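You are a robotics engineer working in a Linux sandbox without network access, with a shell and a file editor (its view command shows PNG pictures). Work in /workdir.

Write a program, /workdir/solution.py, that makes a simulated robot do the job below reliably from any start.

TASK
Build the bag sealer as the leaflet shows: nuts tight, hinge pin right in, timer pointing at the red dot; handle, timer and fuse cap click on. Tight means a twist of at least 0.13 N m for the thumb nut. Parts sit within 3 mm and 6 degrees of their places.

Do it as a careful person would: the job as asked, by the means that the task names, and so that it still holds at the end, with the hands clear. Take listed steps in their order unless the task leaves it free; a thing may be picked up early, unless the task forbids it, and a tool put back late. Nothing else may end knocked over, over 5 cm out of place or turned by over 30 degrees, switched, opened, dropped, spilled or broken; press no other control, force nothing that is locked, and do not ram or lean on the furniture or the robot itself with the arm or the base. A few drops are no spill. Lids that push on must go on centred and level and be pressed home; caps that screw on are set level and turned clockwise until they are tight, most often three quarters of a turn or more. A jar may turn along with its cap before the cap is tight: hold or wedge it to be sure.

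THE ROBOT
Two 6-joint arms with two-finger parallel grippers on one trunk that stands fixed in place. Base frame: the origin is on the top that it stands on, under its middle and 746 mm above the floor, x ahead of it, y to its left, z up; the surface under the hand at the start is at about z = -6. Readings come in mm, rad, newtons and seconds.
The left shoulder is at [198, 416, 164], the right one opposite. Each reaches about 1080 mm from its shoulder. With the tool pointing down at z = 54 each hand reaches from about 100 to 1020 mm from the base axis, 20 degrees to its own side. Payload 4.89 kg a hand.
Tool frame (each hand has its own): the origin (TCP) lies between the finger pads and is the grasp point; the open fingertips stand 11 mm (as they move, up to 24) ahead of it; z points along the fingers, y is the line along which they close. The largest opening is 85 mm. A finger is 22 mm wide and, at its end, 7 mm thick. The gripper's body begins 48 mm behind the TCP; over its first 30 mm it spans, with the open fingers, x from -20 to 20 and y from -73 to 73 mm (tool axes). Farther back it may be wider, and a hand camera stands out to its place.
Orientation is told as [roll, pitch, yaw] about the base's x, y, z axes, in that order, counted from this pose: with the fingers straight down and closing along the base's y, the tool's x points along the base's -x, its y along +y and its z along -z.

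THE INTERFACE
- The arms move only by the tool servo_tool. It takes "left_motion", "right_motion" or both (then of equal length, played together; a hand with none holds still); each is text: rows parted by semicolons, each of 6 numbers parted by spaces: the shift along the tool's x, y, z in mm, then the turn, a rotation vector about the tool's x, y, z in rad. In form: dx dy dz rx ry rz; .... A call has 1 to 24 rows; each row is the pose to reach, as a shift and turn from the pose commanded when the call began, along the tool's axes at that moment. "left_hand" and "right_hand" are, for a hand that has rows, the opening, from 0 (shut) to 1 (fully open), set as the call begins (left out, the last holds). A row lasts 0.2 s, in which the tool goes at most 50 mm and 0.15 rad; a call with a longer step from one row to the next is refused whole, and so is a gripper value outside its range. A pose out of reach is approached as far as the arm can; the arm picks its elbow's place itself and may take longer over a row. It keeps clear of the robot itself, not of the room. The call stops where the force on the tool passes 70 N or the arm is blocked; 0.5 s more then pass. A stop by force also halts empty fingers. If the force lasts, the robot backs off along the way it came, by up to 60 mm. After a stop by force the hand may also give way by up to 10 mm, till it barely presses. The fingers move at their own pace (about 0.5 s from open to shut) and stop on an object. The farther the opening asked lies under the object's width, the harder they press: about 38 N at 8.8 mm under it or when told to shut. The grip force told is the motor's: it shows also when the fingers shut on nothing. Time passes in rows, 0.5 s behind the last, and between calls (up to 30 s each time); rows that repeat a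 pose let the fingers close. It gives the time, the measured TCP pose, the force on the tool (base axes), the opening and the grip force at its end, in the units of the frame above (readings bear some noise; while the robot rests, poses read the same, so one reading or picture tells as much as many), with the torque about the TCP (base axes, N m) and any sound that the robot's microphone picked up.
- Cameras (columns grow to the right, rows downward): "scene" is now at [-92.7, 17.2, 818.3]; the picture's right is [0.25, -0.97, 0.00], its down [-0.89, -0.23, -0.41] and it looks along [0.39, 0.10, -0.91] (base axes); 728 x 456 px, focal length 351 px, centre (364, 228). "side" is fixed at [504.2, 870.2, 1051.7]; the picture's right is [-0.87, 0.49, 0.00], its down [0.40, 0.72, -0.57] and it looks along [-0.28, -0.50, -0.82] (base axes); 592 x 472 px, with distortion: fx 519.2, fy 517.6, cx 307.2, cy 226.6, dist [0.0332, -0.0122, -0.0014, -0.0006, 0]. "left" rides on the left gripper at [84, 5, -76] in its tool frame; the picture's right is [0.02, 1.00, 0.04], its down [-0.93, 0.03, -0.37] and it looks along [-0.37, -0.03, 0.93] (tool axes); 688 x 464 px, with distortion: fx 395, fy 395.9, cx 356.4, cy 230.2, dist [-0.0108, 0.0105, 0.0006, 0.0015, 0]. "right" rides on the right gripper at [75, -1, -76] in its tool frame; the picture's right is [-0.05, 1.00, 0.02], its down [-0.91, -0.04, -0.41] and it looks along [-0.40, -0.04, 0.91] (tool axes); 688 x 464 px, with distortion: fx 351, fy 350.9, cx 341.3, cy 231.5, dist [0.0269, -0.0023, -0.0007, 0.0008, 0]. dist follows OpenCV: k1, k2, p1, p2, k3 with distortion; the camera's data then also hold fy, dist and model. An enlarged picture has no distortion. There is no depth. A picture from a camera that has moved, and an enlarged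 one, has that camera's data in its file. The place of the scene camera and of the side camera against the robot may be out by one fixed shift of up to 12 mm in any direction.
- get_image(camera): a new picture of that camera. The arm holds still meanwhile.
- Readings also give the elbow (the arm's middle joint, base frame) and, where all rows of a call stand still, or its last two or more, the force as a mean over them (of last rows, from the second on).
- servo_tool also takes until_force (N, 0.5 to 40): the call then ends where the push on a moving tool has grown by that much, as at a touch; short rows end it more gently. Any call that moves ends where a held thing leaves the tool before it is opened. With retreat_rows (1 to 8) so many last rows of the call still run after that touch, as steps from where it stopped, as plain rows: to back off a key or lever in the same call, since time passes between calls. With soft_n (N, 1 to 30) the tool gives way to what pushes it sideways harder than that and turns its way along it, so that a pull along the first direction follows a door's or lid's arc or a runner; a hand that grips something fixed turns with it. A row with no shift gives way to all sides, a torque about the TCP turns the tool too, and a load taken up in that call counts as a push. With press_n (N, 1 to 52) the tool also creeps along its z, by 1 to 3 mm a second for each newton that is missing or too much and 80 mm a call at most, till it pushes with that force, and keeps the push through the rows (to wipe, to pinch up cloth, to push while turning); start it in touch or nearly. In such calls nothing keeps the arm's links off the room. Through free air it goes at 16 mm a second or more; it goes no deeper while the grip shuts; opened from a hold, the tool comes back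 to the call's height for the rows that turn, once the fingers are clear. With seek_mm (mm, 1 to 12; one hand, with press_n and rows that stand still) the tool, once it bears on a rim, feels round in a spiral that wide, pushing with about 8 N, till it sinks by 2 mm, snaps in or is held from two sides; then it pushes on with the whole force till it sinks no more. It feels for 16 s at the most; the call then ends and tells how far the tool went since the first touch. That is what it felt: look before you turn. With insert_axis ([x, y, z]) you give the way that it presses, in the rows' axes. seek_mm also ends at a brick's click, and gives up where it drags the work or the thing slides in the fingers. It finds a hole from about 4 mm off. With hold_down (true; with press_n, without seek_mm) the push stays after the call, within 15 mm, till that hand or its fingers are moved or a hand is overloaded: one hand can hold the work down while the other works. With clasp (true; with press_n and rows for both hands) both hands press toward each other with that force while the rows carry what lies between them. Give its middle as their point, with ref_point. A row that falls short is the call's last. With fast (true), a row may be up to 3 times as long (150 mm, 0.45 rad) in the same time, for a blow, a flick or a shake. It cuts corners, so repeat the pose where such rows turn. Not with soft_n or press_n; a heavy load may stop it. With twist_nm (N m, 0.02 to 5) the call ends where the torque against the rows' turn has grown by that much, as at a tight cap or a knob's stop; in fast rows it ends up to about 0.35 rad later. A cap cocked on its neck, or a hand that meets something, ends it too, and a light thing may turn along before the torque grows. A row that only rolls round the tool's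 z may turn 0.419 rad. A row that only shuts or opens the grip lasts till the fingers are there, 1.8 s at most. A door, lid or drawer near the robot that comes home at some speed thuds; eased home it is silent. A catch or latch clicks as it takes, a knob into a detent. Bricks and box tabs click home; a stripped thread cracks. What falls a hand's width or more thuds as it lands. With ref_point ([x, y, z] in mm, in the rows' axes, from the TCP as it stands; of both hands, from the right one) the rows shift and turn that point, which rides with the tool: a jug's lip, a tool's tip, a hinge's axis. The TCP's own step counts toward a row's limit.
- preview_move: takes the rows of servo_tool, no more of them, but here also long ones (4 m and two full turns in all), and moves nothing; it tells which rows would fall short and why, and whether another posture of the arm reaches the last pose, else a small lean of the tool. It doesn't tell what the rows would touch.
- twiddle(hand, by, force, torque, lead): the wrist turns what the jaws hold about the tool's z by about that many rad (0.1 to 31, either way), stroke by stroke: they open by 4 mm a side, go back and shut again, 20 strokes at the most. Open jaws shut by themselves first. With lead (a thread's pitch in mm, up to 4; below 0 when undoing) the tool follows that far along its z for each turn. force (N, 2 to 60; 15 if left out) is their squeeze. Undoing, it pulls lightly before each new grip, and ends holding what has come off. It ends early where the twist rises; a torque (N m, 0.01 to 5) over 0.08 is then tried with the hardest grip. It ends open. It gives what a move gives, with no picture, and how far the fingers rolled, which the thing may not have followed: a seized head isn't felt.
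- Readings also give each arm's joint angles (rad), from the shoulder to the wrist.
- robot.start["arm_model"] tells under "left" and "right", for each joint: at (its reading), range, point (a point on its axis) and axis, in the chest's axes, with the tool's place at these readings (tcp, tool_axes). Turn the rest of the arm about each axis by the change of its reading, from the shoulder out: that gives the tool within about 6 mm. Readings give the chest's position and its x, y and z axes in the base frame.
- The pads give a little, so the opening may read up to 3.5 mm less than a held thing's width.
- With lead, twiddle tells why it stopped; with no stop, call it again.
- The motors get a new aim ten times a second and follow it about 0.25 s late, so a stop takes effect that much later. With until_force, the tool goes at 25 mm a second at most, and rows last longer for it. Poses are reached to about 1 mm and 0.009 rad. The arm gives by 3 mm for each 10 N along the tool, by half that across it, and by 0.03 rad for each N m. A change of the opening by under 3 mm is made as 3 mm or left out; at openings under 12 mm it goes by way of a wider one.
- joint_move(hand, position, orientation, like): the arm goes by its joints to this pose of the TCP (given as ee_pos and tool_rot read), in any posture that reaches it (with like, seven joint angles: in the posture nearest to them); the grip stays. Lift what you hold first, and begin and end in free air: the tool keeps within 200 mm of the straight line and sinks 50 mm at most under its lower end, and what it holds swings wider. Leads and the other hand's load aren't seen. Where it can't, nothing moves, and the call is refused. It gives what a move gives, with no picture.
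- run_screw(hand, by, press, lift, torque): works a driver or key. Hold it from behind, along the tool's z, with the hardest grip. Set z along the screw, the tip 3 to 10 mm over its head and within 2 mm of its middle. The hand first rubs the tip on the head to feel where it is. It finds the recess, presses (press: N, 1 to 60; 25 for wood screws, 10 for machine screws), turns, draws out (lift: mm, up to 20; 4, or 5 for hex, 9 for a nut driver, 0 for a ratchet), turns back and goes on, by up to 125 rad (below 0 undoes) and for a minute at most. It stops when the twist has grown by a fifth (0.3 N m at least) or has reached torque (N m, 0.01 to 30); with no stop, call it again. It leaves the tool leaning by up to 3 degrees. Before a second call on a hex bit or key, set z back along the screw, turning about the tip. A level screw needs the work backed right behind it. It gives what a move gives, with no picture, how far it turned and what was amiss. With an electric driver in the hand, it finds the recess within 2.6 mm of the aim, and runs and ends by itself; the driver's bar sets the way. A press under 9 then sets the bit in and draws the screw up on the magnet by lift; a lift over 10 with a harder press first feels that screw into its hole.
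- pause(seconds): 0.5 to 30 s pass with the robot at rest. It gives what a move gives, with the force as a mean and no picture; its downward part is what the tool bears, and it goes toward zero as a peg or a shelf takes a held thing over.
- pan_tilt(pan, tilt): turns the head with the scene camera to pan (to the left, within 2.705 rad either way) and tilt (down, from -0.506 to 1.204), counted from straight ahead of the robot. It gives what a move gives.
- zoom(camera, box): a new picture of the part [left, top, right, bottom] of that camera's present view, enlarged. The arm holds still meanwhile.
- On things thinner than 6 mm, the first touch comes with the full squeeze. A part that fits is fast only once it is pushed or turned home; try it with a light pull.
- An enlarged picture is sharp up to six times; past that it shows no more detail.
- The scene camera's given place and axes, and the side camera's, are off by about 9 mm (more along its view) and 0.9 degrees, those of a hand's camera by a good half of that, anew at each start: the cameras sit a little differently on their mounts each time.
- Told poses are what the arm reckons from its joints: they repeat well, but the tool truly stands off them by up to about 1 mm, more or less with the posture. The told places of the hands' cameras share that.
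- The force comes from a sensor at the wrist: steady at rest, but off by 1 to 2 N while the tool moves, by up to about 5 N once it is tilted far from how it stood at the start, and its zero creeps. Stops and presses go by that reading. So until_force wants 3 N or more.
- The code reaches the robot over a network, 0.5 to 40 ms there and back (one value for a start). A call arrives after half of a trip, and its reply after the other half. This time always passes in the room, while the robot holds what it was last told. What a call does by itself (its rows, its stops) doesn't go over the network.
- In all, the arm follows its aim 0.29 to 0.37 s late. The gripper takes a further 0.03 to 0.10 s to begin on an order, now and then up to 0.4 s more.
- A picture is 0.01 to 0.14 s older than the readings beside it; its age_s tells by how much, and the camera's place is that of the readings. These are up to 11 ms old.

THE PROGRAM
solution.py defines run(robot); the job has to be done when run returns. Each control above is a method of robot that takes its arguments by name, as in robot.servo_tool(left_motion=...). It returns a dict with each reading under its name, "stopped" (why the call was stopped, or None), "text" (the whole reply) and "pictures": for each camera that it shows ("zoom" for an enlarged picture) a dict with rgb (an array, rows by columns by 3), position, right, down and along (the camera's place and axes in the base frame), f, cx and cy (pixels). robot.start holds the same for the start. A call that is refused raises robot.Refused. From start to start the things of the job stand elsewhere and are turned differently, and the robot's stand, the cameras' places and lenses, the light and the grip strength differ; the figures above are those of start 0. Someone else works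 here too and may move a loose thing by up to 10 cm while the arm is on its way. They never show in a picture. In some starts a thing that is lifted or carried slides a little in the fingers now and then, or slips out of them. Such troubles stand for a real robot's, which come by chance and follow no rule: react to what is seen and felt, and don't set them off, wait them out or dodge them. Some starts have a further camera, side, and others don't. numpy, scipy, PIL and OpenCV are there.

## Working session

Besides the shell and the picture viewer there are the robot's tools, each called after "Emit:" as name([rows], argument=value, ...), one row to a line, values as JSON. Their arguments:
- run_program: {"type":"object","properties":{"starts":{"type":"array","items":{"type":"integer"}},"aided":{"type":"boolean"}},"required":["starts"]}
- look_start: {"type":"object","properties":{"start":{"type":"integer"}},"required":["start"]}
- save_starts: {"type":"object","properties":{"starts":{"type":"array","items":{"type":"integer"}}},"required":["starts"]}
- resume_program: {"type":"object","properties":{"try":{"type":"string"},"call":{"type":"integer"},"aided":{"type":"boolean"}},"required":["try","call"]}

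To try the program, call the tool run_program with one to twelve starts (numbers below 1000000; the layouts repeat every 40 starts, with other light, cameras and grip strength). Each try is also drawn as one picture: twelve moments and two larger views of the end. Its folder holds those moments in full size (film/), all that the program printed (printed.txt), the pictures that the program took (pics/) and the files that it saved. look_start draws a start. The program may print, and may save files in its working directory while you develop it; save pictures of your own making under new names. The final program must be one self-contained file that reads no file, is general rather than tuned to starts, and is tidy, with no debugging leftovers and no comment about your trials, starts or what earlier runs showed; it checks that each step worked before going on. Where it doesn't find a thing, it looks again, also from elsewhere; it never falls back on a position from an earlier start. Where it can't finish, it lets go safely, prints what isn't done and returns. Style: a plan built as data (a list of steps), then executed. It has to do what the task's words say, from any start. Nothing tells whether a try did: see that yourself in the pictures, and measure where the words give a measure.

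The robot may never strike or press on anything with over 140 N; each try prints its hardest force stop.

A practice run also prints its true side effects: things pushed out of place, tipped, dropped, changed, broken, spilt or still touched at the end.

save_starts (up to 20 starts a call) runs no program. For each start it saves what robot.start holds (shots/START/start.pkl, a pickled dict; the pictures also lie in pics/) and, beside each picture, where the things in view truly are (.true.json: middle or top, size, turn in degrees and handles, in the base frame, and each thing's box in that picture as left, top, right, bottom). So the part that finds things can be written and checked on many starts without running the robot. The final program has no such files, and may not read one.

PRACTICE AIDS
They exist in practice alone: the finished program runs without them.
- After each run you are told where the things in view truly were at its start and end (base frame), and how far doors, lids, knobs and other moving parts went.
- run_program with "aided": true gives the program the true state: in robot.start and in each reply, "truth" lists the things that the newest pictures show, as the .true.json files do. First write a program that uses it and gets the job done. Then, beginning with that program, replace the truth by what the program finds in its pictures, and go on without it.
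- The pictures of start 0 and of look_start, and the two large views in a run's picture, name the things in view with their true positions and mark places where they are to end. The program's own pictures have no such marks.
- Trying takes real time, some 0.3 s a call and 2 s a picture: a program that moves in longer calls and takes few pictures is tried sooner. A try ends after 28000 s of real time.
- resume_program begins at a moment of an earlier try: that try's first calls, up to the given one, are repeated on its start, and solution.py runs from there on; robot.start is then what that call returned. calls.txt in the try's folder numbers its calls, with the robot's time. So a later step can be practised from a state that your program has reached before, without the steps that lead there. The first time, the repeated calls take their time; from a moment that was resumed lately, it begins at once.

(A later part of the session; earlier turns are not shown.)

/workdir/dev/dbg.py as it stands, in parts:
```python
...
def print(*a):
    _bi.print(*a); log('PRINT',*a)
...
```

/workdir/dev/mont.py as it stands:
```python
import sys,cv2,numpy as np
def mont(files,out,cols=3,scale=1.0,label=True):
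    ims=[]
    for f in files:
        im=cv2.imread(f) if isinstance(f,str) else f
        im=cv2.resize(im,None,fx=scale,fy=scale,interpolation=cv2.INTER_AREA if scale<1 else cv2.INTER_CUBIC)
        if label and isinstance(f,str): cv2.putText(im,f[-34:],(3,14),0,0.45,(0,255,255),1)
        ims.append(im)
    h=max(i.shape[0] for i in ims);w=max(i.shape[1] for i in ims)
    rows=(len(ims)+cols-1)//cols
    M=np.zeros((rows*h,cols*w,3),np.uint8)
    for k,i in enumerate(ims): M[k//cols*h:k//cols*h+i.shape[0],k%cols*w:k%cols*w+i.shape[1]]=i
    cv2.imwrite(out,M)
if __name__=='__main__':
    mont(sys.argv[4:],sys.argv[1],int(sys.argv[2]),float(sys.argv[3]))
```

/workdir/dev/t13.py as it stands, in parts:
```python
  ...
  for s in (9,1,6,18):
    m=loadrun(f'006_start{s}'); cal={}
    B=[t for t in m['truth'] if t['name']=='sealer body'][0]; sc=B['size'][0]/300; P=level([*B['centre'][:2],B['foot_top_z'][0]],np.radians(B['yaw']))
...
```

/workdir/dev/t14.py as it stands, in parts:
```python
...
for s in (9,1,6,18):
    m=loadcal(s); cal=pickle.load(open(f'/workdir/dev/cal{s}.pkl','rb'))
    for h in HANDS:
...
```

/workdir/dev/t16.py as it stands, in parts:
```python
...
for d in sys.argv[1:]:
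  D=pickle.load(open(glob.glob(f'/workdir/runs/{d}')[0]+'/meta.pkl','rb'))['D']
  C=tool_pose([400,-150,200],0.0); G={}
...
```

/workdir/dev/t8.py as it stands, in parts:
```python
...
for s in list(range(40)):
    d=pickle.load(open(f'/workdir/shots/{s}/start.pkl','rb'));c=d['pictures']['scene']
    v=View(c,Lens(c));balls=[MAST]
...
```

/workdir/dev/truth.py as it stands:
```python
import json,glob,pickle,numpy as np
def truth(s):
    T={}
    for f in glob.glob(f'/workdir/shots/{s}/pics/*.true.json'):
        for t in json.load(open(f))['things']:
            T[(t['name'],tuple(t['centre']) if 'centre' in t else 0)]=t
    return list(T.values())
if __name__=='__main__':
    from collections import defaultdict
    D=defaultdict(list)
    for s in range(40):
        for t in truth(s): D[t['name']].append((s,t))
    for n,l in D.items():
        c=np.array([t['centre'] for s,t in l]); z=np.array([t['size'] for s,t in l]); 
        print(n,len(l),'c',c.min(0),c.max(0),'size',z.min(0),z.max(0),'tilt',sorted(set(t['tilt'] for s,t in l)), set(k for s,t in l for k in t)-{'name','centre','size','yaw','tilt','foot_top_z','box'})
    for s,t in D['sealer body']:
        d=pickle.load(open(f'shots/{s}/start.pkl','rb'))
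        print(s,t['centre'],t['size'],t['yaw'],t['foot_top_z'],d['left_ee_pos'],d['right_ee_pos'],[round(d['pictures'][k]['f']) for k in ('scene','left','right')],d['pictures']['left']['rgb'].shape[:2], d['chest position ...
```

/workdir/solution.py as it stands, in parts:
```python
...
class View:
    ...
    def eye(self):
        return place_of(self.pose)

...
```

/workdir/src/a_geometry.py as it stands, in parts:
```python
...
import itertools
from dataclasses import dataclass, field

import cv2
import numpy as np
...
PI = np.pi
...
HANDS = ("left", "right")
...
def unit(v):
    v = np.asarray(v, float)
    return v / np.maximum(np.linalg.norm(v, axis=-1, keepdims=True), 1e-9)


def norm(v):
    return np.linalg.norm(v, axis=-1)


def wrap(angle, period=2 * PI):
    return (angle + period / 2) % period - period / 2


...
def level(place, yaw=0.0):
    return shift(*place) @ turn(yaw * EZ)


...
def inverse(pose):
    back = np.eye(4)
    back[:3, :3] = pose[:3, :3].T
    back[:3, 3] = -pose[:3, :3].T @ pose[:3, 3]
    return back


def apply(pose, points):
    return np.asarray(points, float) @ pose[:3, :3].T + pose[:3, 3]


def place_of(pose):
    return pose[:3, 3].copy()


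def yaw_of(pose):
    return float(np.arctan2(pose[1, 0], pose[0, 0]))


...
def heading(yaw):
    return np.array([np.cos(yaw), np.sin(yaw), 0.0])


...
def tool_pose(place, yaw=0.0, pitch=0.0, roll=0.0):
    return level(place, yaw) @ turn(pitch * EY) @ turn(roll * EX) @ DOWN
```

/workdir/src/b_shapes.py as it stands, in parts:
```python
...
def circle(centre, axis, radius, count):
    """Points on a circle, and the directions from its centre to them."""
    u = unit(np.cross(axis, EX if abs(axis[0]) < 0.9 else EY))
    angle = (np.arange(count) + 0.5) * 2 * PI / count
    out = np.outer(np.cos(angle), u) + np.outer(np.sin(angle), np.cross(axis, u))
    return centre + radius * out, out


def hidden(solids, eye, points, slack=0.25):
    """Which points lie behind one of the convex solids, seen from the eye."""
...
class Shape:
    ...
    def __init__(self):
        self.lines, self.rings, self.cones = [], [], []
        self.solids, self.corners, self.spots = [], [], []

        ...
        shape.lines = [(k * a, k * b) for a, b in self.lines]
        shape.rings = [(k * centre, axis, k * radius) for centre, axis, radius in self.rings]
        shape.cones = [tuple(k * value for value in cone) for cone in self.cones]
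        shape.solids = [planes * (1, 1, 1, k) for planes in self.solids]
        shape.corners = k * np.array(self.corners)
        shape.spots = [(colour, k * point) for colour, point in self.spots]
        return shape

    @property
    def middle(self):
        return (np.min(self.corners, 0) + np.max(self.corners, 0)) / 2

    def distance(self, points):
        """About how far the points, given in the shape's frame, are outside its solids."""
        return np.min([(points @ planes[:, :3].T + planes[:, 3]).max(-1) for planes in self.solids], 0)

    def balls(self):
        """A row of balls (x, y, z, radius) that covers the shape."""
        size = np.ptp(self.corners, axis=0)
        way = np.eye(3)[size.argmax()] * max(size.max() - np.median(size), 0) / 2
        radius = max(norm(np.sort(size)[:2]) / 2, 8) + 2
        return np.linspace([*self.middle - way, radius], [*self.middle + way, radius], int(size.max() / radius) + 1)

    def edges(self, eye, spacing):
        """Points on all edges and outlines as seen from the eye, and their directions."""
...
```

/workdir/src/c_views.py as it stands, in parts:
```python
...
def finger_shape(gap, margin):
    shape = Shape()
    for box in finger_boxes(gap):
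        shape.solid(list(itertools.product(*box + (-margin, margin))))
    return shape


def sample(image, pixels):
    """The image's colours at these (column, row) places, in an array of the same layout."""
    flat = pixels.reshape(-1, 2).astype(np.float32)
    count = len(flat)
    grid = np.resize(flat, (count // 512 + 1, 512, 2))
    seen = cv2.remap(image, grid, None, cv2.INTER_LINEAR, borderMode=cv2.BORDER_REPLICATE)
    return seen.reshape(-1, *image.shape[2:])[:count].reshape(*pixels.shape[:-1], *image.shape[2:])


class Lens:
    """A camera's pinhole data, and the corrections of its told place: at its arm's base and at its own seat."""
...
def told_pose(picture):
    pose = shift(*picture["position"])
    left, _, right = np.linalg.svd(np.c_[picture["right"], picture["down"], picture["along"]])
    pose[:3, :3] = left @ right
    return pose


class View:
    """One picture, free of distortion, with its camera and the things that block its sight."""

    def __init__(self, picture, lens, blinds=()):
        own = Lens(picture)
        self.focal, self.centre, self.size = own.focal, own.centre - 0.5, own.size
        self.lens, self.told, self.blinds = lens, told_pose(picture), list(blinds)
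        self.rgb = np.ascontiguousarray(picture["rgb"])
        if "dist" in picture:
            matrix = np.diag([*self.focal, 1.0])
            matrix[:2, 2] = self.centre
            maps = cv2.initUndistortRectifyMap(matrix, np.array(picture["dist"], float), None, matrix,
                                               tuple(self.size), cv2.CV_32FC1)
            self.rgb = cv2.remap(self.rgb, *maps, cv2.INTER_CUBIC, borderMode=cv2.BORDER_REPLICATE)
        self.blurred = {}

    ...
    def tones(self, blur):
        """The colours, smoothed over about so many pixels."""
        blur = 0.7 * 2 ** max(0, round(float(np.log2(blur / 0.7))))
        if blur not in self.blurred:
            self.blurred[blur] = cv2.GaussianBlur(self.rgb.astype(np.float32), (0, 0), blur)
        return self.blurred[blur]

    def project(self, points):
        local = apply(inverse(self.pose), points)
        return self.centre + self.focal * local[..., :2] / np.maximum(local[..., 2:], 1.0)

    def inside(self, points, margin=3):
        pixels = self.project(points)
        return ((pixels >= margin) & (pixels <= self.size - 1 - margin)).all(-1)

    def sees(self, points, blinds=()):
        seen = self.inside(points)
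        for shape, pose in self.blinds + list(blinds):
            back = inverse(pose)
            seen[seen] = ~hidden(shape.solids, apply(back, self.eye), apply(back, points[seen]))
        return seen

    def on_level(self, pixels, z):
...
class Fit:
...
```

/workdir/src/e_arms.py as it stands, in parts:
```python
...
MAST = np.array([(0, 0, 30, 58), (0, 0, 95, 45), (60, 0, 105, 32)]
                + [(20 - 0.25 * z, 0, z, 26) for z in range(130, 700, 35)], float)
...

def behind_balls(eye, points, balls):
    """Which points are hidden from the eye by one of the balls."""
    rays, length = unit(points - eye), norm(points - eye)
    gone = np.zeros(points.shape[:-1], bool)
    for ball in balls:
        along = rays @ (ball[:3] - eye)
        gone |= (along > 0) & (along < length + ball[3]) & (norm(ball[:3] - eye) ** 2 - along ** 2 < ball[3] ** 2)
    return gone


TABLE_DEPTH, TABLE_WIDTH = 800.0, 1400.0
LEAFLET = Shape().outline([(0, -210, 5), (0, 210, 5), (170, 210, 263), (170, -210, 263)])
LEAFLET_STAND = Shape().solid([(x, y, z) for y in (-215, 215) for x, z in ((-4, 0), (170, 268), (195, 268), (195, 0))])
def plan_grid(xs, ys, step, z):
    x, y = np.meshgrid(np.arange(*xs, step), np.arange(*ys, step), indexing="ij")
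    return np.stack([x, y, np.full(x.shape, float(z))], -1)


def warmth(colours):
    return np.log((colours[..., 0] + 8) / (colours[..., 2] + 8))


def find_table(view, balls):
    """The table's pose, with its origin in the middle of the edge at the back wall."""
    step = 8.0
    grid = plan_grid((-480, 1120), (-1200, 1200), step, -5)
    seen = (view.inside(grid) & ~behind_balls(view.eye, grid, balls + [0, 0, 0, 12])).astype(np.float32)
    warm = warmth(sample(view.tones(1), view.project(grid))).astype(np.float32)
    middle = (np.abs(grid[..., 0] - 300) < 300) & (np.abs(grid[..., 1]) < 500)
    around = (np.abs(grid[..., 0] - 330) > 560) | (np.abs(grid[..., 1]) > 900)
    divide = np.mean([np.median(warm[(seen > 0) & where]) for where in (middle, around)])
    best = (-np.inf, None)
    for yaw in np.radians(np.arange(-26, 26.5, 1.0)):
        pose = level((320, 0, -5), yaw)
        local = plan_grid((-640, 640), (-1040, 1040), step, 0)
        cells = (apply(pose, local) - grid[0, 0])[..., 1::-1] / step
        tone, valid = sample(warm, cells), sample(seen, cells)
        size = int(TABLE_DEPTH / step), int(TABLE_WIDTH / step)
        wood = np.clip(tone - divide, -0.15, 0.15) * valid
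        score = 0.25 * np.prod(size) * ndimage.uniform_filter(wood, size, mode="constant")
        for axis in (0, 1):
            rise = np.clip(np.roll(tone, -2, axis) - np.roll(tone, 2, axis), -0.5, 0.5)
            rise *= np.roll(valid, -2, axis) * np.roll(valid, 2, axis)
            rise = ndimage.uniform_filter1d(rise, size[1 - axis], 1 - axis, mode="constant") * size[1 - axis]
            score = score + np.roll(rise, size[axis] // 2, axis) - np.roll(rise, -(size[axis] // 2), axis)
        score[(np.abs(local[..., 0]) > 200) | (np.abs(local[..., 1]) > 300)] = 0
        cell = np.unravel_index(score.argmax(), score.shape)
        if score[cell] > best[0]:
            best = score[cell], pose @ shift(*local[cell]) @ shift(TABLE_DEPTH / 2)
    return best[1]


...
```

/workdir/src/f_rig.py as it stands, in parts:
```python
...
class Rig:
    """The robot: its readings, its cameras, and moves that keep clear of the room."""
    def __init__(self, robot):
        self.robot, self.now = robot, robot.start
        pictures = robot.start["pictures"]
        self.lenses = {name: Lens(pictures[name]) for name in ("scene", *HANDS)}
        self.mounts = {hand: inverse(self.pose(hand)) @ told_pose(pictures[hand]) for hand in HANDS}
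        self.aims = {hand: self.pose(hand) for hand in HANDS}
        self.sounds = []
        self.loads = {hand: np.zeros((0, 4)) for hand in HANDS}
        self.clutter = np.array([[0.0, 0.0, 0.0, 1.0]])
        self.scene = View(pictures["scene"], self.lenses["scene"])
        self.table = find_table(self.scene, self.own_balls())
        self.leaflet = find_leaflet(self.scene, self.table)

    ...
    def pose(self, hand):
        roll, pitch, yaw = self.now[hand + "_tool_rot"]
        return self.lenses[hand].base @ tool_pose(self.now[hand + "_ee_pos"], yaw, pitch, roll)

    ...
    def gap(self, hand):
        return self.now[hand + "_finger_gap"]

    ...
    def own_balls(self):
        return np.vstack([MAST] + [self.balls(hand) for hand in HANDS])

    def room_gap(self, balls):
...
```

View /workdir/start0/pics/000_scene.png

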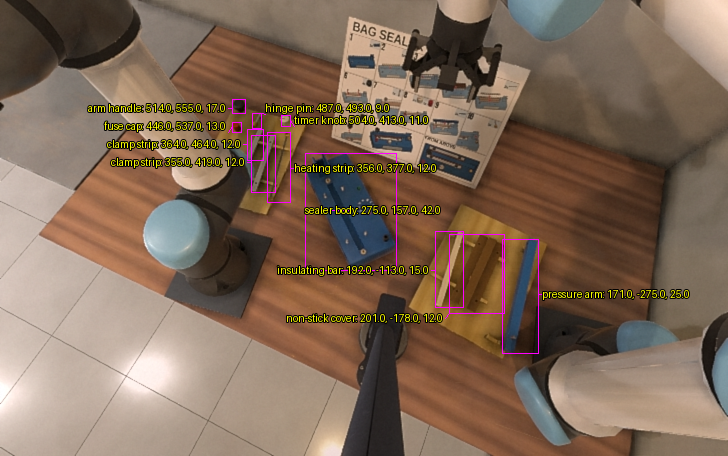

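```bash
cd /workdir/dev; cat > env.py <<'EOF'
import glob,json,pickle,os,sys,time
for _f in sorted(glob.glob('/workdir/src/[a-z]_*.py')):
    exec(compile(open(_f).read(),_f,'exec'))
sys.path.insert(0,'/workdir/dev')
from mont import mont
from truth import truth
np.set_printoptions(precision=2,suppress=True,linewidth=170)
def loadpic(f):
    d=json.load(open(f[:-4]+'.json')); d['rgb']=cv2.imread(f)[...,::-1].copy()
    for k in ('position','right','down','along'): d[k]=np.array(d[k])
    return d
def draw(view,items,k=1.0,spacing=1.0,r=10):
    im=cv2.resize(view.rgb[...,::-1],None,fx=k,fy=k,interpolation=cv2.INTER_CUBIC)
    for n,(shape,pose) in enumerate(items):
        loc,_=shape.edges(apply(inverse(pose),view.eye),spacing)
        P=apply(pose,loc); P=P[view.sees(P,items)]
        for u,v in (view.project(P)+0.5)*k-0.5: cv2.circle(im,(int(u*16),int(v*16)),r,[(0,255,0),(255,0,255),(0,255,255)][n%3],-1,cv2.LINE_AA,4)
    return im
def loadrun(d):
    d=glob.glob('/workdir/runs/'+d)[0]
    m=pickle.load(open(d+'/meta.pkl','rb'))
    fs=sorted([f for f in glob.glob(d+'/pics/*.png') if not os.path.basename(f).startswith('000_')],key=lambda f:int(os.path.basename(f).split('_')[0]))
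    if len(fs)!=len(m['meta']): print('MISMATCH',len(fs),len(m['meta']))
    m['lenses']={h:Lens(loadpic(d+f'/pics/000_{h}.png')) for h in ('left','right','scene') if os.path.exists(d+f'/pics/000_{h}.png')}
    for x,f in zip(m['meta'],fs):
        x['file']=f; h=x['cam']
        if h in HANDS:
            r=x['now'][h+'_tool_rot']; x['tool']=x.get('base',np.eye(4))@tool_pose(x['now'][h+'_ee_pos'],r[2],r[1],r[0]); x['gap']=x['now'][h+'_finger_gap']
            if x.get('error') is not None and h in m['lenses']: m['lenses'][h].error=x['error']; m['lenses'][h].base=x.get('base',np.eye(4))
    m['dir']=d
    return m
def viewof(m,x,blind=True):
    if isinstance(x,int): x=m['meta'][x]
    v=View(loadpic(x['file']),m['lenses'][x['cam']],[(finger_shape(x['gap'],0.8),x['tool'])] if blind and 'tool' in x else [])
    v.meta=x
    return v
def loadcal(s):
    m=loadrun(f'006_start{s}'); cal=pickle.load(open(f'/workdir/dev/cal{s}.pkl','rb'))
    for h in HANDS: m['lenses'][h].error=cal[h][0]
    m['scale']=np.mean([cal[h][2] for h in HANDS]); m['z']=np.mean([cal[h][1][2,3] for h in HANDS]); m['body']=cal['left'][1]
    return m
def loadstart(s): return pickle.load(open(f'/workdir/shots/{s}/start.pkl','rb'))
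EOF
python3 -c "
exec(open('env.py').read())
m=loadcal(9)
for i,x in enumerate(m['meta']): print(i,x['tag'],x['cam'],os.path.basename(x['file']),end=' | ')
"; cat x_gather.py
```

```text
0 finger left 003_left.png | 1 finger left 004_zoom.png | 2 finger left 006_zoom.png | 3 finger left 008_left.png | 4 finger left 009_zoom.png | 5 finger left 010_zoom.png | 6 finger left 012_left.png | 7 finger left 013_zoom.png | 8 finger left 014_zoom.png | 9 finger left 017_left.png | 10 finger left 018_zoom.png | 11 finger left 019_zoom.png | 12 finger left 021_left.png | 13 finger left 022_zoom.png | 14 finger left 023_zoom.png | 15 finger left 025_left.png | 16 finger left 026_zoom.png | 17 finger left 027_zoom.png | 18 finger left 030_left.png | 19 finger left 031_zoom.png | 20 finger left 032_zoom.png | 21 finger right 035_right.png | 22 finger right 036_zoom.png | 23 finger right 037_zoom.png | 24 finger right 040_right.png | 25 finger right 041_zoom.png | 26 finger right 042_zoom.png | 27 finger right 044_right.png | 28 finger right 045_zoom.png | 29 finger right 046_zoom.png | 30 finger right 048_right.png | 31 finger right 049_zoom.png | 32 finger right 050_zoom.png | 33 finger right 053_right.png | 34 finger right 054_zoom.png | 35 finger right 055_zoom.png | 36 finger right 057_right.png | 37 finger right 058_zoom.png | 38 finger right 059_zoom.png | 39 finger right 061_right.png | 40 finger right 062_zoom.png | 41 finger right 063_zoom.png | 42 body:full left 067_left.png | 43 body left 068_zoom.png | 44 body left 069_zoom.png | 45 body left 070_zoom.png | 46 body left 071_zoom.png | 47 body:full left 074_left.png | 48 body left 075_zoom.png | 49 body left 076_zoom.png | 50 body left 077_zoom.png | 51 body:full left 079_left.png | 52 body left 080_zoom.png | 53 body left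 081_zoom.png | 54 body left 082_zoom.png | 55 body left 083_zoom.png | 56 body:full left 086_left.png | 57 body left 087_zoom.png | 58 body left 088_zoom.png | 59 body left 089_zoom.png | 60 body left 090_zoom.png | 61 body:full left 092_left.png | 62 body left 093_zoom.png | 63 body left 094_zoom.png | 64 body:full right 099_right.png | 65 body right 100_zoom.png | 66 body right 101_zoom.png | 67 body right 102_zoom.png | 68 body right 103_zoom.png | 69 body:full right 105_right.png | 70 body right 106_zoom.png | 71 body right 107_zoom.png | 72 body right 108_zoom.png | 73 body:full right 111_right.png | 74 body right 112_zoom.png | 75 body right 113_zoom.png | 76 body right 114_zoom.png | 77 body right 115_zoom.png | 78 body:full right 117_right.png | 79 body right 118_zoom.png | 80 body right 119_zoom.png | 81 body right 120_zoom.png | 82 body right 121_zoom.png | 83 body:full right 125_right.png | 84 body right 126_zoom.png | 85 body right 127_zoom.png | 86 small:full right 133_right.png | 87 heating strip right 134_zoom.png | 88 heating strip right 135_zoom.png | 89 heating strip right 136_zoom.png | 90 clamp strip right 137_zoom.png | 91 clamp strip right 138_zoom.png | 92 clamp strip right 139_zoom.png | 93 ceramic fuse right 140_zoom.png | 94 hinge pin right 141_zoom.png | 95 thumb nut right 142_zoom.png | 96 fuse cap right 143_zoom.png | 97 timer knob right 144_zoom.png | 98 arm handle right 145_zoom.png | 99 small:full left 148_left.png | 100 heating strip left 149_zoom.png | 101 heating strip left 150_zoom.png | 102 heating strip left 151_zoom.png | 103 clamp strip left 152_zoom.png | 104 clamp strip left 153_zoom.png | 105 clamp strip left 154_zoom.png | 106 ceramic fuse left 155_zoom.png | 107 hinge pin left 156_zoom.png | 108 thumb nut left 157_zoom.png |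 109 fuse cap left 158_zoom.png | 110 timer knob left 159_zoom.png | 111 arm handle left 160_zoom.png | 112 small:full right 164_right.png | 113 heating strip right 165_zoom.png | 114 heating strip right 166_zoom.png | 115 heating strip right 167_zoom.png | 116 clamp strip right 168_zoom.png | 117 clamp strip right 169_zoom.png | 118 clamp strip right 170_zoom.png | 119 ceramic fuse right 171_zoom.png | 120 hinge pin right 172_zoom.png | 121 thumb nut right 173_zoom.png | 122 fuse cap right 174_zoom.png | 123 timer knob right 175_zoom.png | 124 arm handle right 176_zoom.png | 125 small:full right 180_right.png | 126 heating strip right 181_zoom.png | 127 heating strip right 182_zoom.png | 128 heating strip right 183_zoom.png | 129 clamp strip right 184_zoom.png | 130 clamp strip right 185_zoom.png | 131 clamp strip right 186_zoom.png | 132 ceramic fuse right 187_zoom.png | 133 hinge pin right 188_zoom.png | 134 thumb nut right 189_zoom.png | 135 fuse cap right 190_zoom.png | 136 timer knob right 191_zoom.png | 137 arm handle right 192_zoom.png | 138 one:full left 198_left.png | 139 hinge pin left 199_zoom.png | 140 one:full right 201_right.png | 141 hinge pin right 202_zoom.png | 142 one:full left 208_left.png | 143 hinge pin left 209_zoom.png | 144 one:full left 213_left.png | 145 hinge pin left 214_zoom.png | 146 one:full left 216_left.png | 147 fuse cap left 217_zoom.png | 148 one:full left 221_left.png | 149 fuse cap left 222_zoom.png | 150 one:full right 226_right.png | 151 fuse cap right 227_zoom.png | 152 one:full right 229_right.png | 153 fuse cap right 230_zoom.png | 154 one:full left 235_left.png | 155 arm handle left 236_zoom.png | 156 one:full right 242_right.png | 157 arm handle right 243_zoom.png | 158 one:full right 245_right.png | 159 arm handle right 246_zoom.png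 | 160 one:full left 250_left.png | 161 arm handle left 251_zoom.png | 162 one:full left 253_left.png | 163 timer knob left 254_zoom.png | 164 one:full right 257_right.png | 165 timer knob right 258_zoom.png | 166 one:full right 263_right.png | 167 timer knob right 264_zoom.png | 168 long:full right 268_right.png | 169 insulating bar right 269_zoom.png | 170 insulating bar right 270_zoom.png | 171 insulating bar right 271_zoom.png | 172 non-stick cover right 272_zoom.png | 173 non-stick cover right 273_zoom.png | 174 non-stick cover right 274_zoom.png | 175 pressure arm right 275_zoom.png | 176 pressure arm right 276_zoom.png | 177 pressure arm right 277_zoom.png | 178 long:full right 280_right.png | 179 insulating bar right 281_zoom.png | 180 insulating bar right 282_zoom.png | 181 insulating bar right 283_zoom.png | 182 non-stick cover right 284_zoom.png | 183 non-stick cover right 285_zoom.png | 184 non-stick cover right 286_zoom.png | 185 pressure arm right 287_zoom.png | 186 pressure arm right 288_zoom.png | 187 pressure arm right 289_zoom.png | 188 long:full right 293_right.png | 189 insulating bar right 294_zoom.png | 190 insulating bar right 295_zoom.png | 191 insulating bar right 296_zoom.png | 192 non-stick cover right 297_zoom.png | 193 non-stick cover right 298_zoom.png | 194 non-stick cover right 299_zoom.png | 195 pressure arm right 300_zoom.png | 196 pressure arm right 301_zoom.png | 197 pressure arm right 302_zoom.png | 198 long:full right 312_right.png | 199 insulating bar right 313_zoom.png | 200 insulating bar right 314_zoom.png | 201 insulating bar right 315_zoom.png | 202 non-stick cover right 316_zoom.png | 203 non-stick cover right 317_zoom.png | 204 non-stick cover right 318_zoom.png | 205 pressure arm right 319_zoom.png | 206 pressure arm right 320_zoom.png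 | 207 pressure arm right 321_zoom.png | def run(robot):
    rig=Rig(robot)
    T={}
    for t in robot.start['truth']: T.setdefault(t['name'],[]).append(t)
    def visit(hands,X,specs,zooms,tag):
        for dist,yaw,pitch in specs:
            ok=[(rig.ease(h,[rig.aimed(h,X,dist,yaw+d,pitch)])-20*abs(d),h,yaw+d) for h in hands for d in (0,.3,-.3,.6,-.6)]
            e,h,y=max(ok)
            if e<15: print('skip',tag,e); continue
            try: rig.travel(h,rig.aimed(h,X,dist,y,pitch),settle=2)
            except Trouble as ex: print(ex); continue
            TAG[0]=tag+':full'; rig.look(h)
            for n,P,b in zooms:
                px=rig.pixels(h,rig.pose(h),np.reshape(P,(-1,3))).mean(0)
                if (px>0).all() and (px<[688,464]).all(): TAG[0]=n; rig.look(h,P,b)
    try:
        B=T['sealer body'][0]; s=B['size'][0]/300; a=np.radians(B['yaw']); P=level([*B['centre'][:2],B['foot_top_z'][0]],a)
        rig.clutter=np.array([[*apply(P,(x,y,60)),45] for x in range(-120,121,40) for y in(-25,25)])
        for h in HANDS:
            rig.travel(h,tool_pose([450,300 if h=='left' else -300,200],0),settle=2)
            for g in (85,60,40,20,8,0,85):
                rig.grip(h,g,4); TAG[0]='finger'
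                rig.look(h)
                for sd in (-1,1): rig.look(h,np.array([apply(rig.pose(h),(0,sd*(g/2+3),tip_depth(g)-12))]),16)
        Z=[('body',apply(P,np.array(p)*s),b) for p,b in (((-115,5,65),50),((-10,-25,60),45),((70,20,65),40),((125,20,85),35))]
        for h in HANDS:
            visit([h],apply(P,(60,0,60)),[(230,a+PI/2,0),(220,a,-.35),(230,a-PI/2,-.5)],Z,'body')
            visit([h],apply(P,(-60,0,60)),[(330,a-PI/2,0.35),(200,a+PI,0)],Z,'body')
        def ends(n,b):
            out=[]
            for t in T[n]:
                d=heading(np.radians(t['yaw']))*(t['size'][0]/2-b*.55)
                out+=[(n,t['centre']+d,b),(n,t['centre']-d,b),(n,np.array(t['centre']),b)]
            return out
        Z=ends('heating strip',20)+ends('clamp strip',28)[:3]+[(n,np.array(T[n][0]['centre']),24) for n in ('ceramic fuse','hinge pin','thumb nut','fuse cap','timer knob','arm handle') if n in T]
        X=np.array(T['clamp strip'][0]['centre'])+[20,30,0]
        visit(HANDS,X,[(300,-PI/2,0.3),(300,-PI/2,-.6),(300,PI/2,-.6),(340,-0.3,-.3)],Z,'small')
        for n in ('hinge pin','fuse cap','arm handle','timer knob'):
            X=np.array(T[n][0]['centre']); visit(HANDS,X,[(230,-PI/2,-.55),(230,0,-.5),(230,PI/2,-.55),(230,PI,-.4)],[(n,X,24)],'one')
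        Z=ends('insulating bar',22)+ends('non-stick cover',40)+ends('pressure arm',35)
        X=np.array(T['non-stick cover'][0]['centre'])
        visit(HANDS,X,[(330,PI/2,0.3),(300,-PI/2,-.65),(300,PI/2,-.5),(330,0,-.4),(330,PI,-.4)],Z,'long')
    finally: _dump(truth=robot.start['truth'])
```

```bash
cd /workdir/dev; python3 -c "
exec(open('env.py').read())
m=loadcal(9); M=m['meta']
mont([M[i]['file'] for i in (42,51,86,99,168,178)],'/workdir/pics/m1.png',2,1.0)
mont([M[i]['file'] for i in (100,103,106,107,108,109,110,111,119,120,121,122,123,124,139,141,179,182,185,186)],'/workdir/pics/m2.png',5,0.5)
"
```

```text
(no output)
```

View /workdir/pics/m1.png

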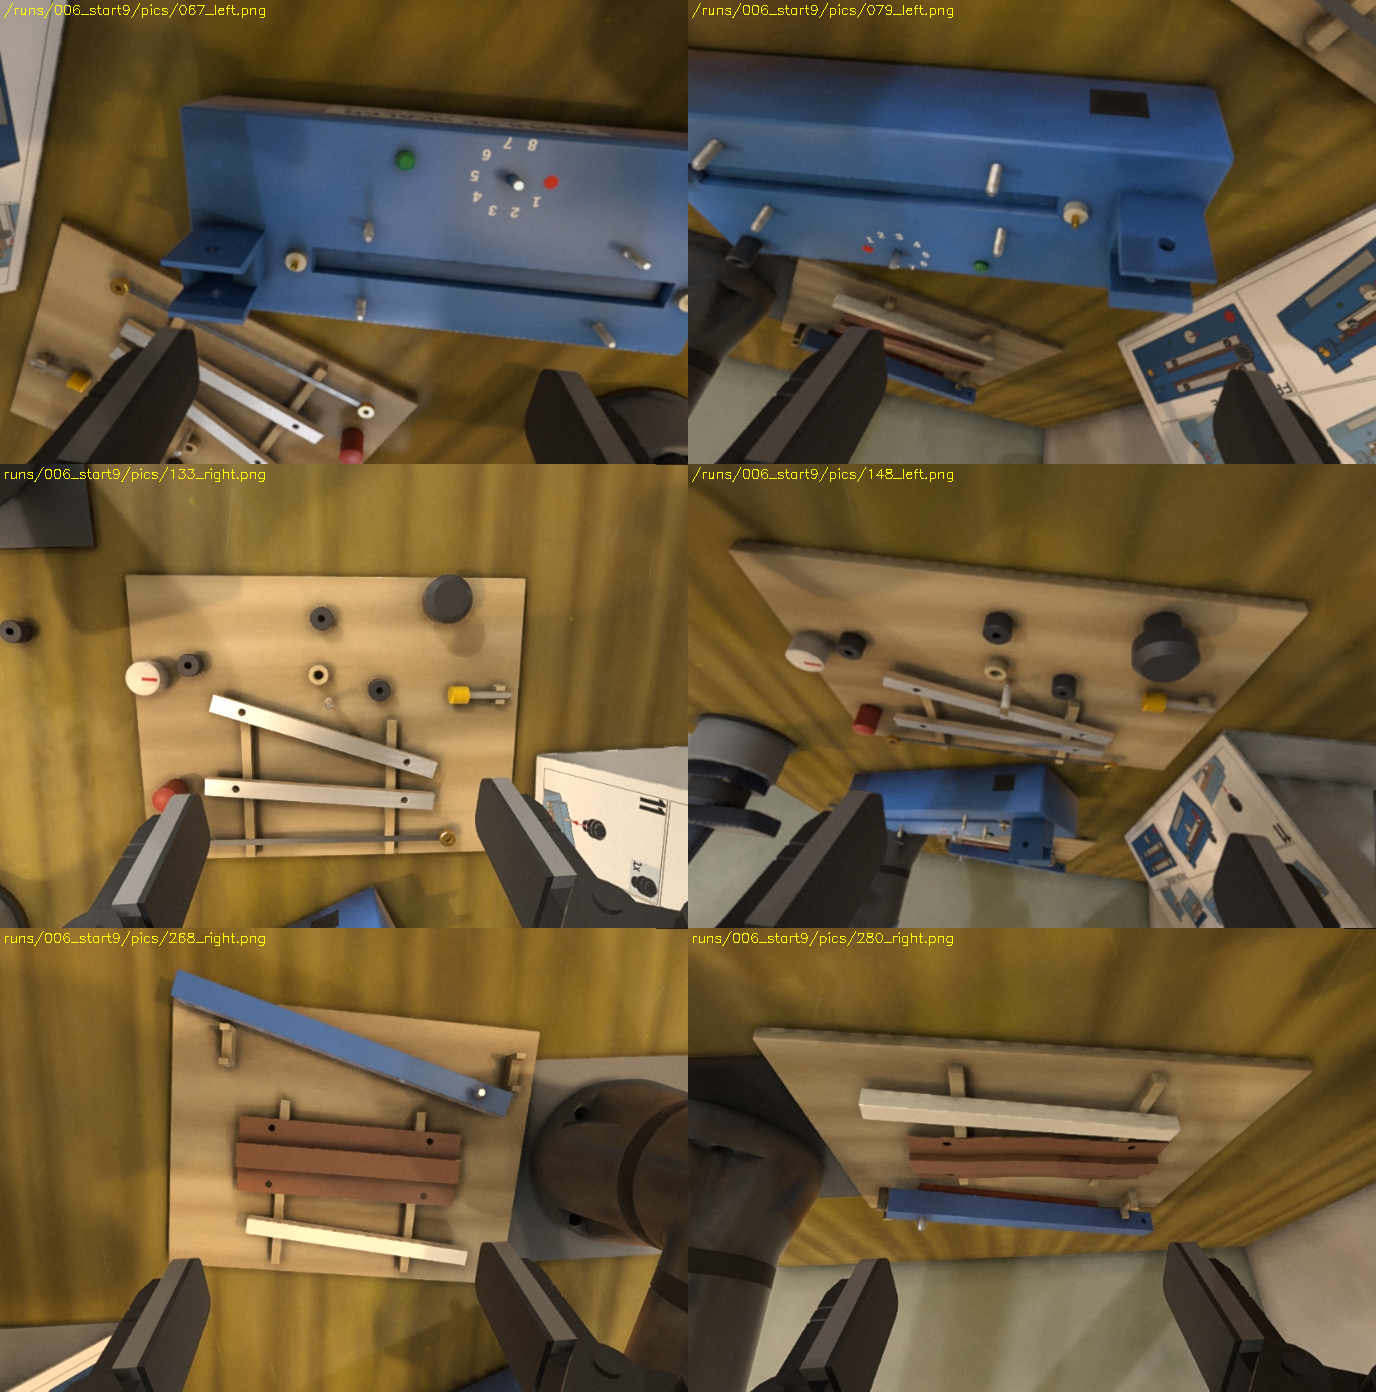

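View /workdir/pics/m2.png

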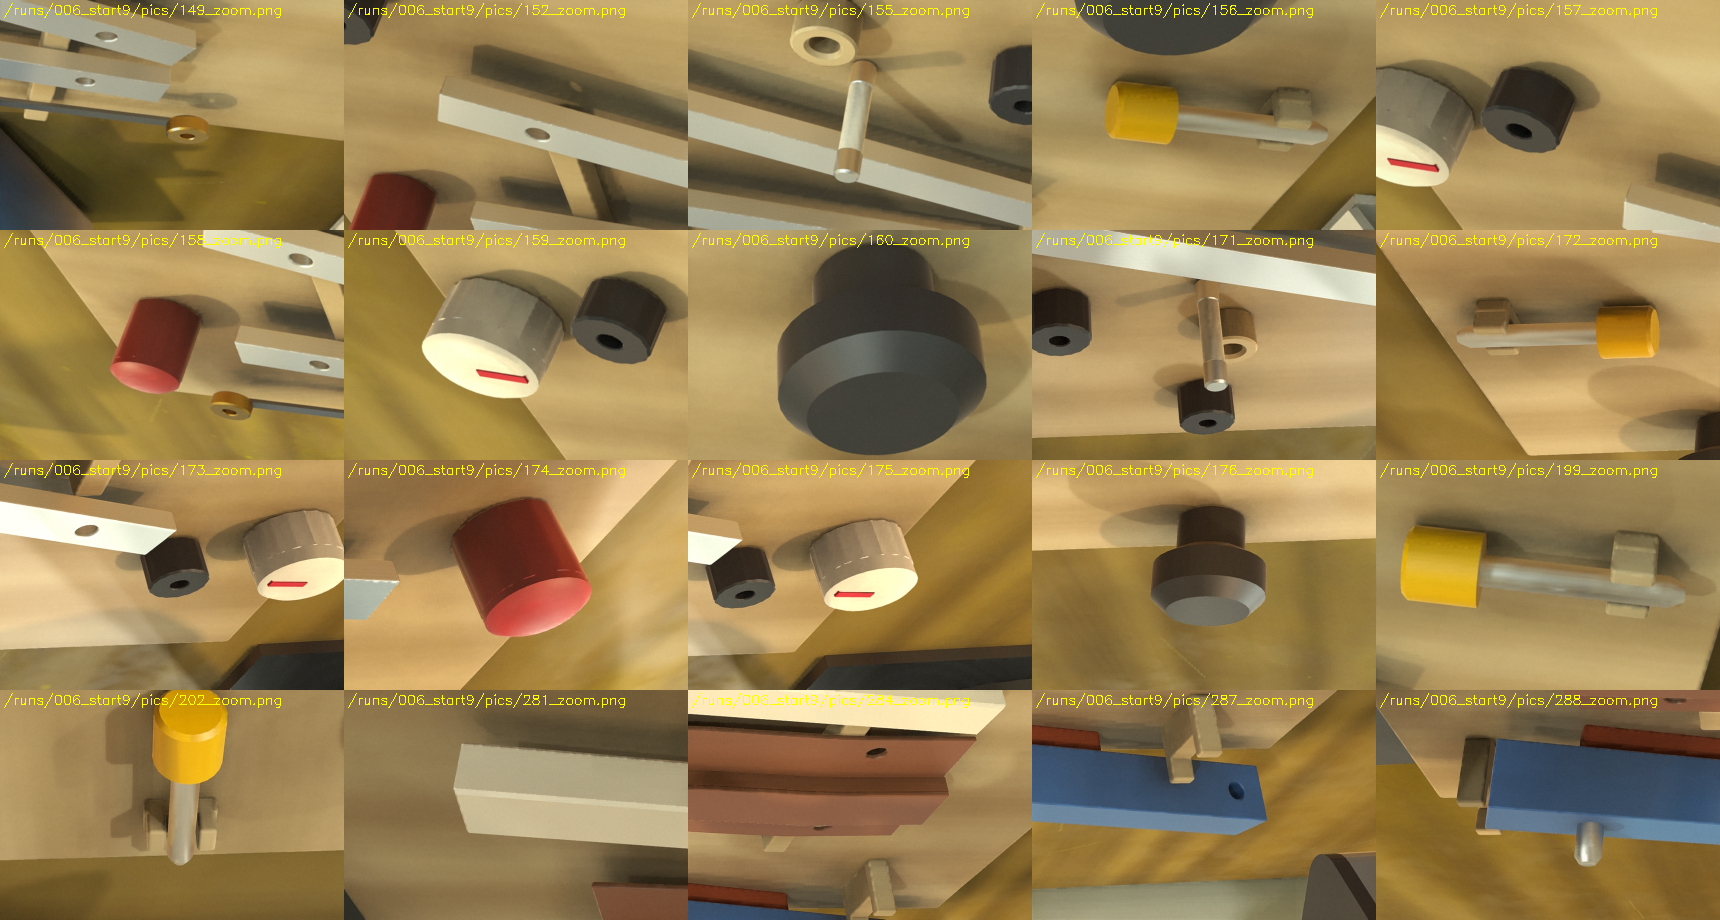

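```bash
cd /workdir; python3 - <<'EOF'
import re
p='src/c_views.py'; s=open(p).read()
s=s.replace('''        self.lens, self.told, self.blinds = lens, told_pose(picture), list(blinds)
''','''        self.told, self.blinds = told_pose(picture), list(blinds)
        self.pose = lens.base @ self.told @ lens.error
        self.balls = np.zeros((0, 4)) if balls is None else balls
''')
s=s.replace('''    def __init__(self, picture, lens, blinds=()):''','''    def __init__(self, picture, lens, blinds=(), balls=None):''')
s=s.replace('''    @property
    def pose(self):
        return self.lens.base @ self.told @ self.lens.error

''','')
s=s.replace('''        seen = self.inside(points)
        for shape, pose in self.blinds + list(blinds):
            back = inverse(pose)
            seen[seen] = ~hidden(shape.solids, apply(back, self.eye), apply(back, points[seen]))
        return seen
''','''        seen = self.inside(points)
        seen[seen] = in_sight(self.eye, points[seen], self.blinds + list(blinds), self.balls)
        return seen
''')
s=s.replace('''def sample(image, pixels):''','''def behind_ball(rays, lengths, centre, radius):
    along = rays @ centre
    return (along > -radius) & (along < lengths + radius) & (centre @ centre - along ** 2 < radius ** 2)


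def in_sight(eye, points, blinds, balls=()):
    """Which points are hidden from the eye neither by a blind (shape, pose) nor by a ball."""
    rays, lengths = unit(points - eye), norm(points - eye)
    seen = np.ones(len(points), bool)
    for ball in balls:
        seen &= ~behind_ball(rays, lengths, ball[:3] - eye, ball[3])
    for shape, pose in blinds:
        near = seen & behind_ball(rays, lengths, apply(pose, shape.middle) - eye, shape.radius)
        if near.any():
            back = inverse(pose)
            seen[near] = ~hidden(shape.solids, apply(back, eye), apply(back, points[near]))
    return seen


def sample(image, pixels):''')
open(p,'w').write(s)
p='src/b_shapes.py'; s=open(p).read()
s=s.replace('''    @property
    def middle(self):
        return (np.min(self.corners, 0) + np.max(self.corners, 0)) / 2
''','''    @cached_property
    def middle(self):
        return (np.min(self.corners, 0) + np.max(self.corners, 0)) / 2

    @cached_property
    def radius(self):
        return norm(self.corners - self.middle).max()
''')
open(p,'w').write(s)
p='src/a_geometry.py'; s=open(p).read()
s=s.replace('from dataclasses import dataclass, field\n','from dataclasses import dataclass, field\nfrom functools import cached_property, lru_cache\n')
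open(p,'w').write(s)
p='src/e_arms.py'; s=open(p).read()
i=s.index('def behind_balls'); j=s.index('TABLE_DEPTH, TABLE_WIDTH')
s=s[:i]+s[j:]
s=s.replace('def find_table(view, balls):','def find_table(view):').replace('(view.inside(grid) & ~behind_balls(view.eye, grid, balls + [0, 0, 0, 12])).astype(np.float32)','view.sees(grid).astype(np.float32)')
open(p,'w').write(s)
p='src/f_rig.py'; s=open(p).read()
s=s.replace('''        self.scene = View(pictures["scene"], self.lenses["scene"])
        self.table = find_table(self.scene, self.own_balls())
''','''        self.scene = View(pictures["scene"], self.lenses["scene"], balls=self.own_balls())
        self.table = find_table(self.scene)
''')
s=s.replace('''        return np.vstack([MAST] + [self.balls(hand) for hand in HANDS])
''','''        return np.vstack([MAST] + [self.balls(hand) for hand in HANDS]) + (0, 0, 0, 12)
''')
open(p,'w').write(s)
EOF
cat > src/h_calibrate.py <<'EOF'
# ---------------------------------------------------------------- finding the body; the cameras' true seats

USUAL_SCALE = 0.96


def spot_body(view, table, leaflet):
    """About where the body stands in this view, either way round: the large blue oblong. Also how well it shows."""
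    step, z = 6.0, table[2, 3] + 42
    grid = apply(table, plan_grid((-TABLE_DEPTH, 0), (-TABLE_WIDTH / 2, TABLE_WIDTH / 2), step, 42))
    seen = view.sees(grid, [(LEAFLET_STAND, leaflet)])
    if not seen.any():
        return Fit(table)
    cold = -warmth(sample(view.tones(2), view.project(grid)))
    blue = (np.clip((cold - 0.4 * max(np.percentile(cold[seen], 99), 0.3)) * 6, -1, 1) * seen).astype(np.float32)
    cells = plan_grid((-180, 181), (-180, 181), step, 0)
    best = Fit(table)
    for yaw in np.radians(np.arange(0, 180, 4)):
        x, y = np.abs(cells @ heading(yaw)), np.abs(cells @ heading(yaw + PI / 2))
        inner, outer = (x < 146) & (y < 62), (x < 170) & (y < 86)
        score = cv2.filter2D(blue, -1, (1.4 * inner - 0.4 * outer) / inner.sum(), borderType=cv2.BORDER_CONSTANT)
        cell = np.unravel_index(score.argmax(), score.shape)
        if score[cell] > best.score:
            best = Fit(level((*grid[cell][:2], table[2, 3]), yaw + yaw_of(table)), float(score[cell]))
    return best
EOF
cat > dev/t20.py <<'EOF'
exec(open('/workdir/dev/env.py').read())
class R: pass
for s in list(range(40)):
    r=R(); r.start=loadstart(s); t0=time.time(); rig=Rig(r); t1=time.time()
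    B=[t for t in truth(s) if t['name']=='sealer body'][0]
    out=[]
    for v in (rig.scene,View(r.start['pictures']['right'],rig.lenses['right'],[(finger_shape(85,1),rig.pose('right'))])):
        f=spot_body(v,rig.table,rig.leaflet)
        out+=[round(f.score,2),(place_of(f.pose)[:2]-B['centre'][:2]).round(0),round(np.degrees(wrap(yaw_of(f.pose)-np.radians(B['yaw']),PI)))]
    print(s,*out,round(t1-t0,1),round(time.time()-t1,1))
EOF
cd dev; python3 t20.py
```

```text
0 0.94 [17. -1.] -1 0.57 [ 1. 14.] -1 0.7 0.2
1 1.11 [  3. -13.] -1 0.83 [18. 15.] 3 0.7 0.2
2 1.12 [6. 7.] -1 0.12 [303.  45.] 67 0.6 0.2
3 1.03 [-6. -0.] -2 0.4 [-5.  6.] 2 0.6 0.2
4 0.95 [14. -5.] 0 0.09 [353. -17.] 32 0.6 0.2
5 1.02 [ -5. -10.] 3 0.29 [ 1. -4.] -1 0.6 0.2
6 1.11 [14. -1.] -1 0.19 [ 25. 123.] -89 0.6 0.2
7 1.02 [1. 4.] 1 0.08 [ 359. -110.] -15 0.6 0.2
8 1.02 [ 15. -16.] 2 0.14 [ 72. -98.] -90 0.6 0.2
9 1.1 [  6. -13.] 2 0.05 [ 449. -233.] -58 0.6 0.2
10 1.13 [ 5. -7.] -1 0.1 [247.  91.] 27 0.7 0.2
11 1.08 [8. 5.] 0 1.11 [8. 5.] 0 0.6 0.2
12 0.98 [15. 22.] 0 0.2 [-13. -16.] 0 0.6 0.2
13 1.05 [ -3. -16.] -2 0.48 [4. 2.] -2 0.7 0.2
14 1.12 [  4. -14.] -1 0.1 [ 258. -129.] -17 0.6 0.2
15 1.08 [14. -3.] -1 0.12 [302. -39.] 39 0.6 0.2
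16 0.87 [ -9. -16.] -4 0.04 [ 153. -512.] 76 0.7 0.2
17 1.04 [23.  7.] -2 0.13 [ -10. -124.] -90 0.6 0.2
18 1.03 [-9. 14.] -2 0.19 [ 3. 16.] -2 0.6 0.2
19 0.95 [24.  1.] 3 0.97 [ 5. -3.] -1 0.7 0.2
20 0.89 [-16.  17.] -1 0.32 [ 4. -5.] -1 0.6 0.1
21 1.07 [-10. -21.] -3 0.09 [314. -99.] 89 0.6 0.1
22 1.02 [13.  6.] 1 0.06 [ 281. -454.] -19 0.6 0.1
23 1.0 [-12.   3.] 1 0.09 [294.  20.] -59 0.6 0.2
24 0.88 [11.  7.] 1 0.39 [-7.  3.] 1 0.6 0.2
25 0.96 [-1. -2.] 4 0.39 [-7. -2.] 4 0.7 0.2
26 0.94 [-10.  -6.] 0 0.25 [-1.  4.] 0 0.6 0.2
27 1.05 [ 8. -2.] 0 0.1 [ 351. -181.] 68 0.6 0.2
28 1.0 [-4.  5.] 2 0.68 [-5. -1.] -2 0.7 0.2
29 1.0 [ 0. -1.] 1 0.12 [ 434. -148.] -59 0.6 0.2
30 0.86 [9. 4.] 1 0.58 [ 0. -6.] 1 0.6 0.2
31 1.03 [-22.  -5.] 1 0.09 [374. -37.] -3 0.7 0.2
32 1.13 [-19. -10.] 0 0.1 [381.   6.] 28 0.6 0.2
33 1.03 [ -5. -10.] 1 0.66 [19.  2.] 1 0.6 0.2
34 1.06 [0. 2.] 1 0.37 [ 7. -4.] 1 0.6 0.2
35 1.07 [-13.  -5.] -3 0.37 [4. 2.] -3 0.6 0.2
36 0.96 [14. -0.] -3 0.11 [ 60. 106.] 89 0.6 0.2
37 1.02 [23.  3.] -1 0.44 [-1.  0.] -1 0.7 0.2
38 1.05 [-4.  8.] 2 0.18 [ 3. -3.] -2 0.6 0.2
39 1.12 [19. 15.] 0 0.21 [  1. 128.] -88 0.6 0.2
```

```bash
cd /workdir/dev; python3 -c "
exec(open('env.py').read())
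m=loadrun('007_start24'); M=m['meta']
idx=[i for i,x in enumerate(M) if x['tag']=='non-stick cover']; print(idx)
mont([M[i]['file'] for i in idx][:12],'/workdir/pics/m1.png',3,0.8)
"; grep -n -A40 "===== non-stick" ../runs/007_start24/log.txt | cut -c1-230
```

```text
[]Traceback (most recent call last):
  File "<string>", line 5, in <module>
    mont([M[i]['file'] for i in idx][:12],'/workdir/pics/m1.png',3,0.8)
    ~~~~^^^^^^^^^^^^^^^^^^^^^^^^^^^^^^^^^^^^^^^^^^^^^^^^^^^^^^^^^^^^^^^
  File "/workdir/dev/mont.py", line 9, in mont
    h=max(i.shape[0] for i in ims);w=max(i.shape[1] for i in ims)
ValueError: max() iterable argument is empty
```

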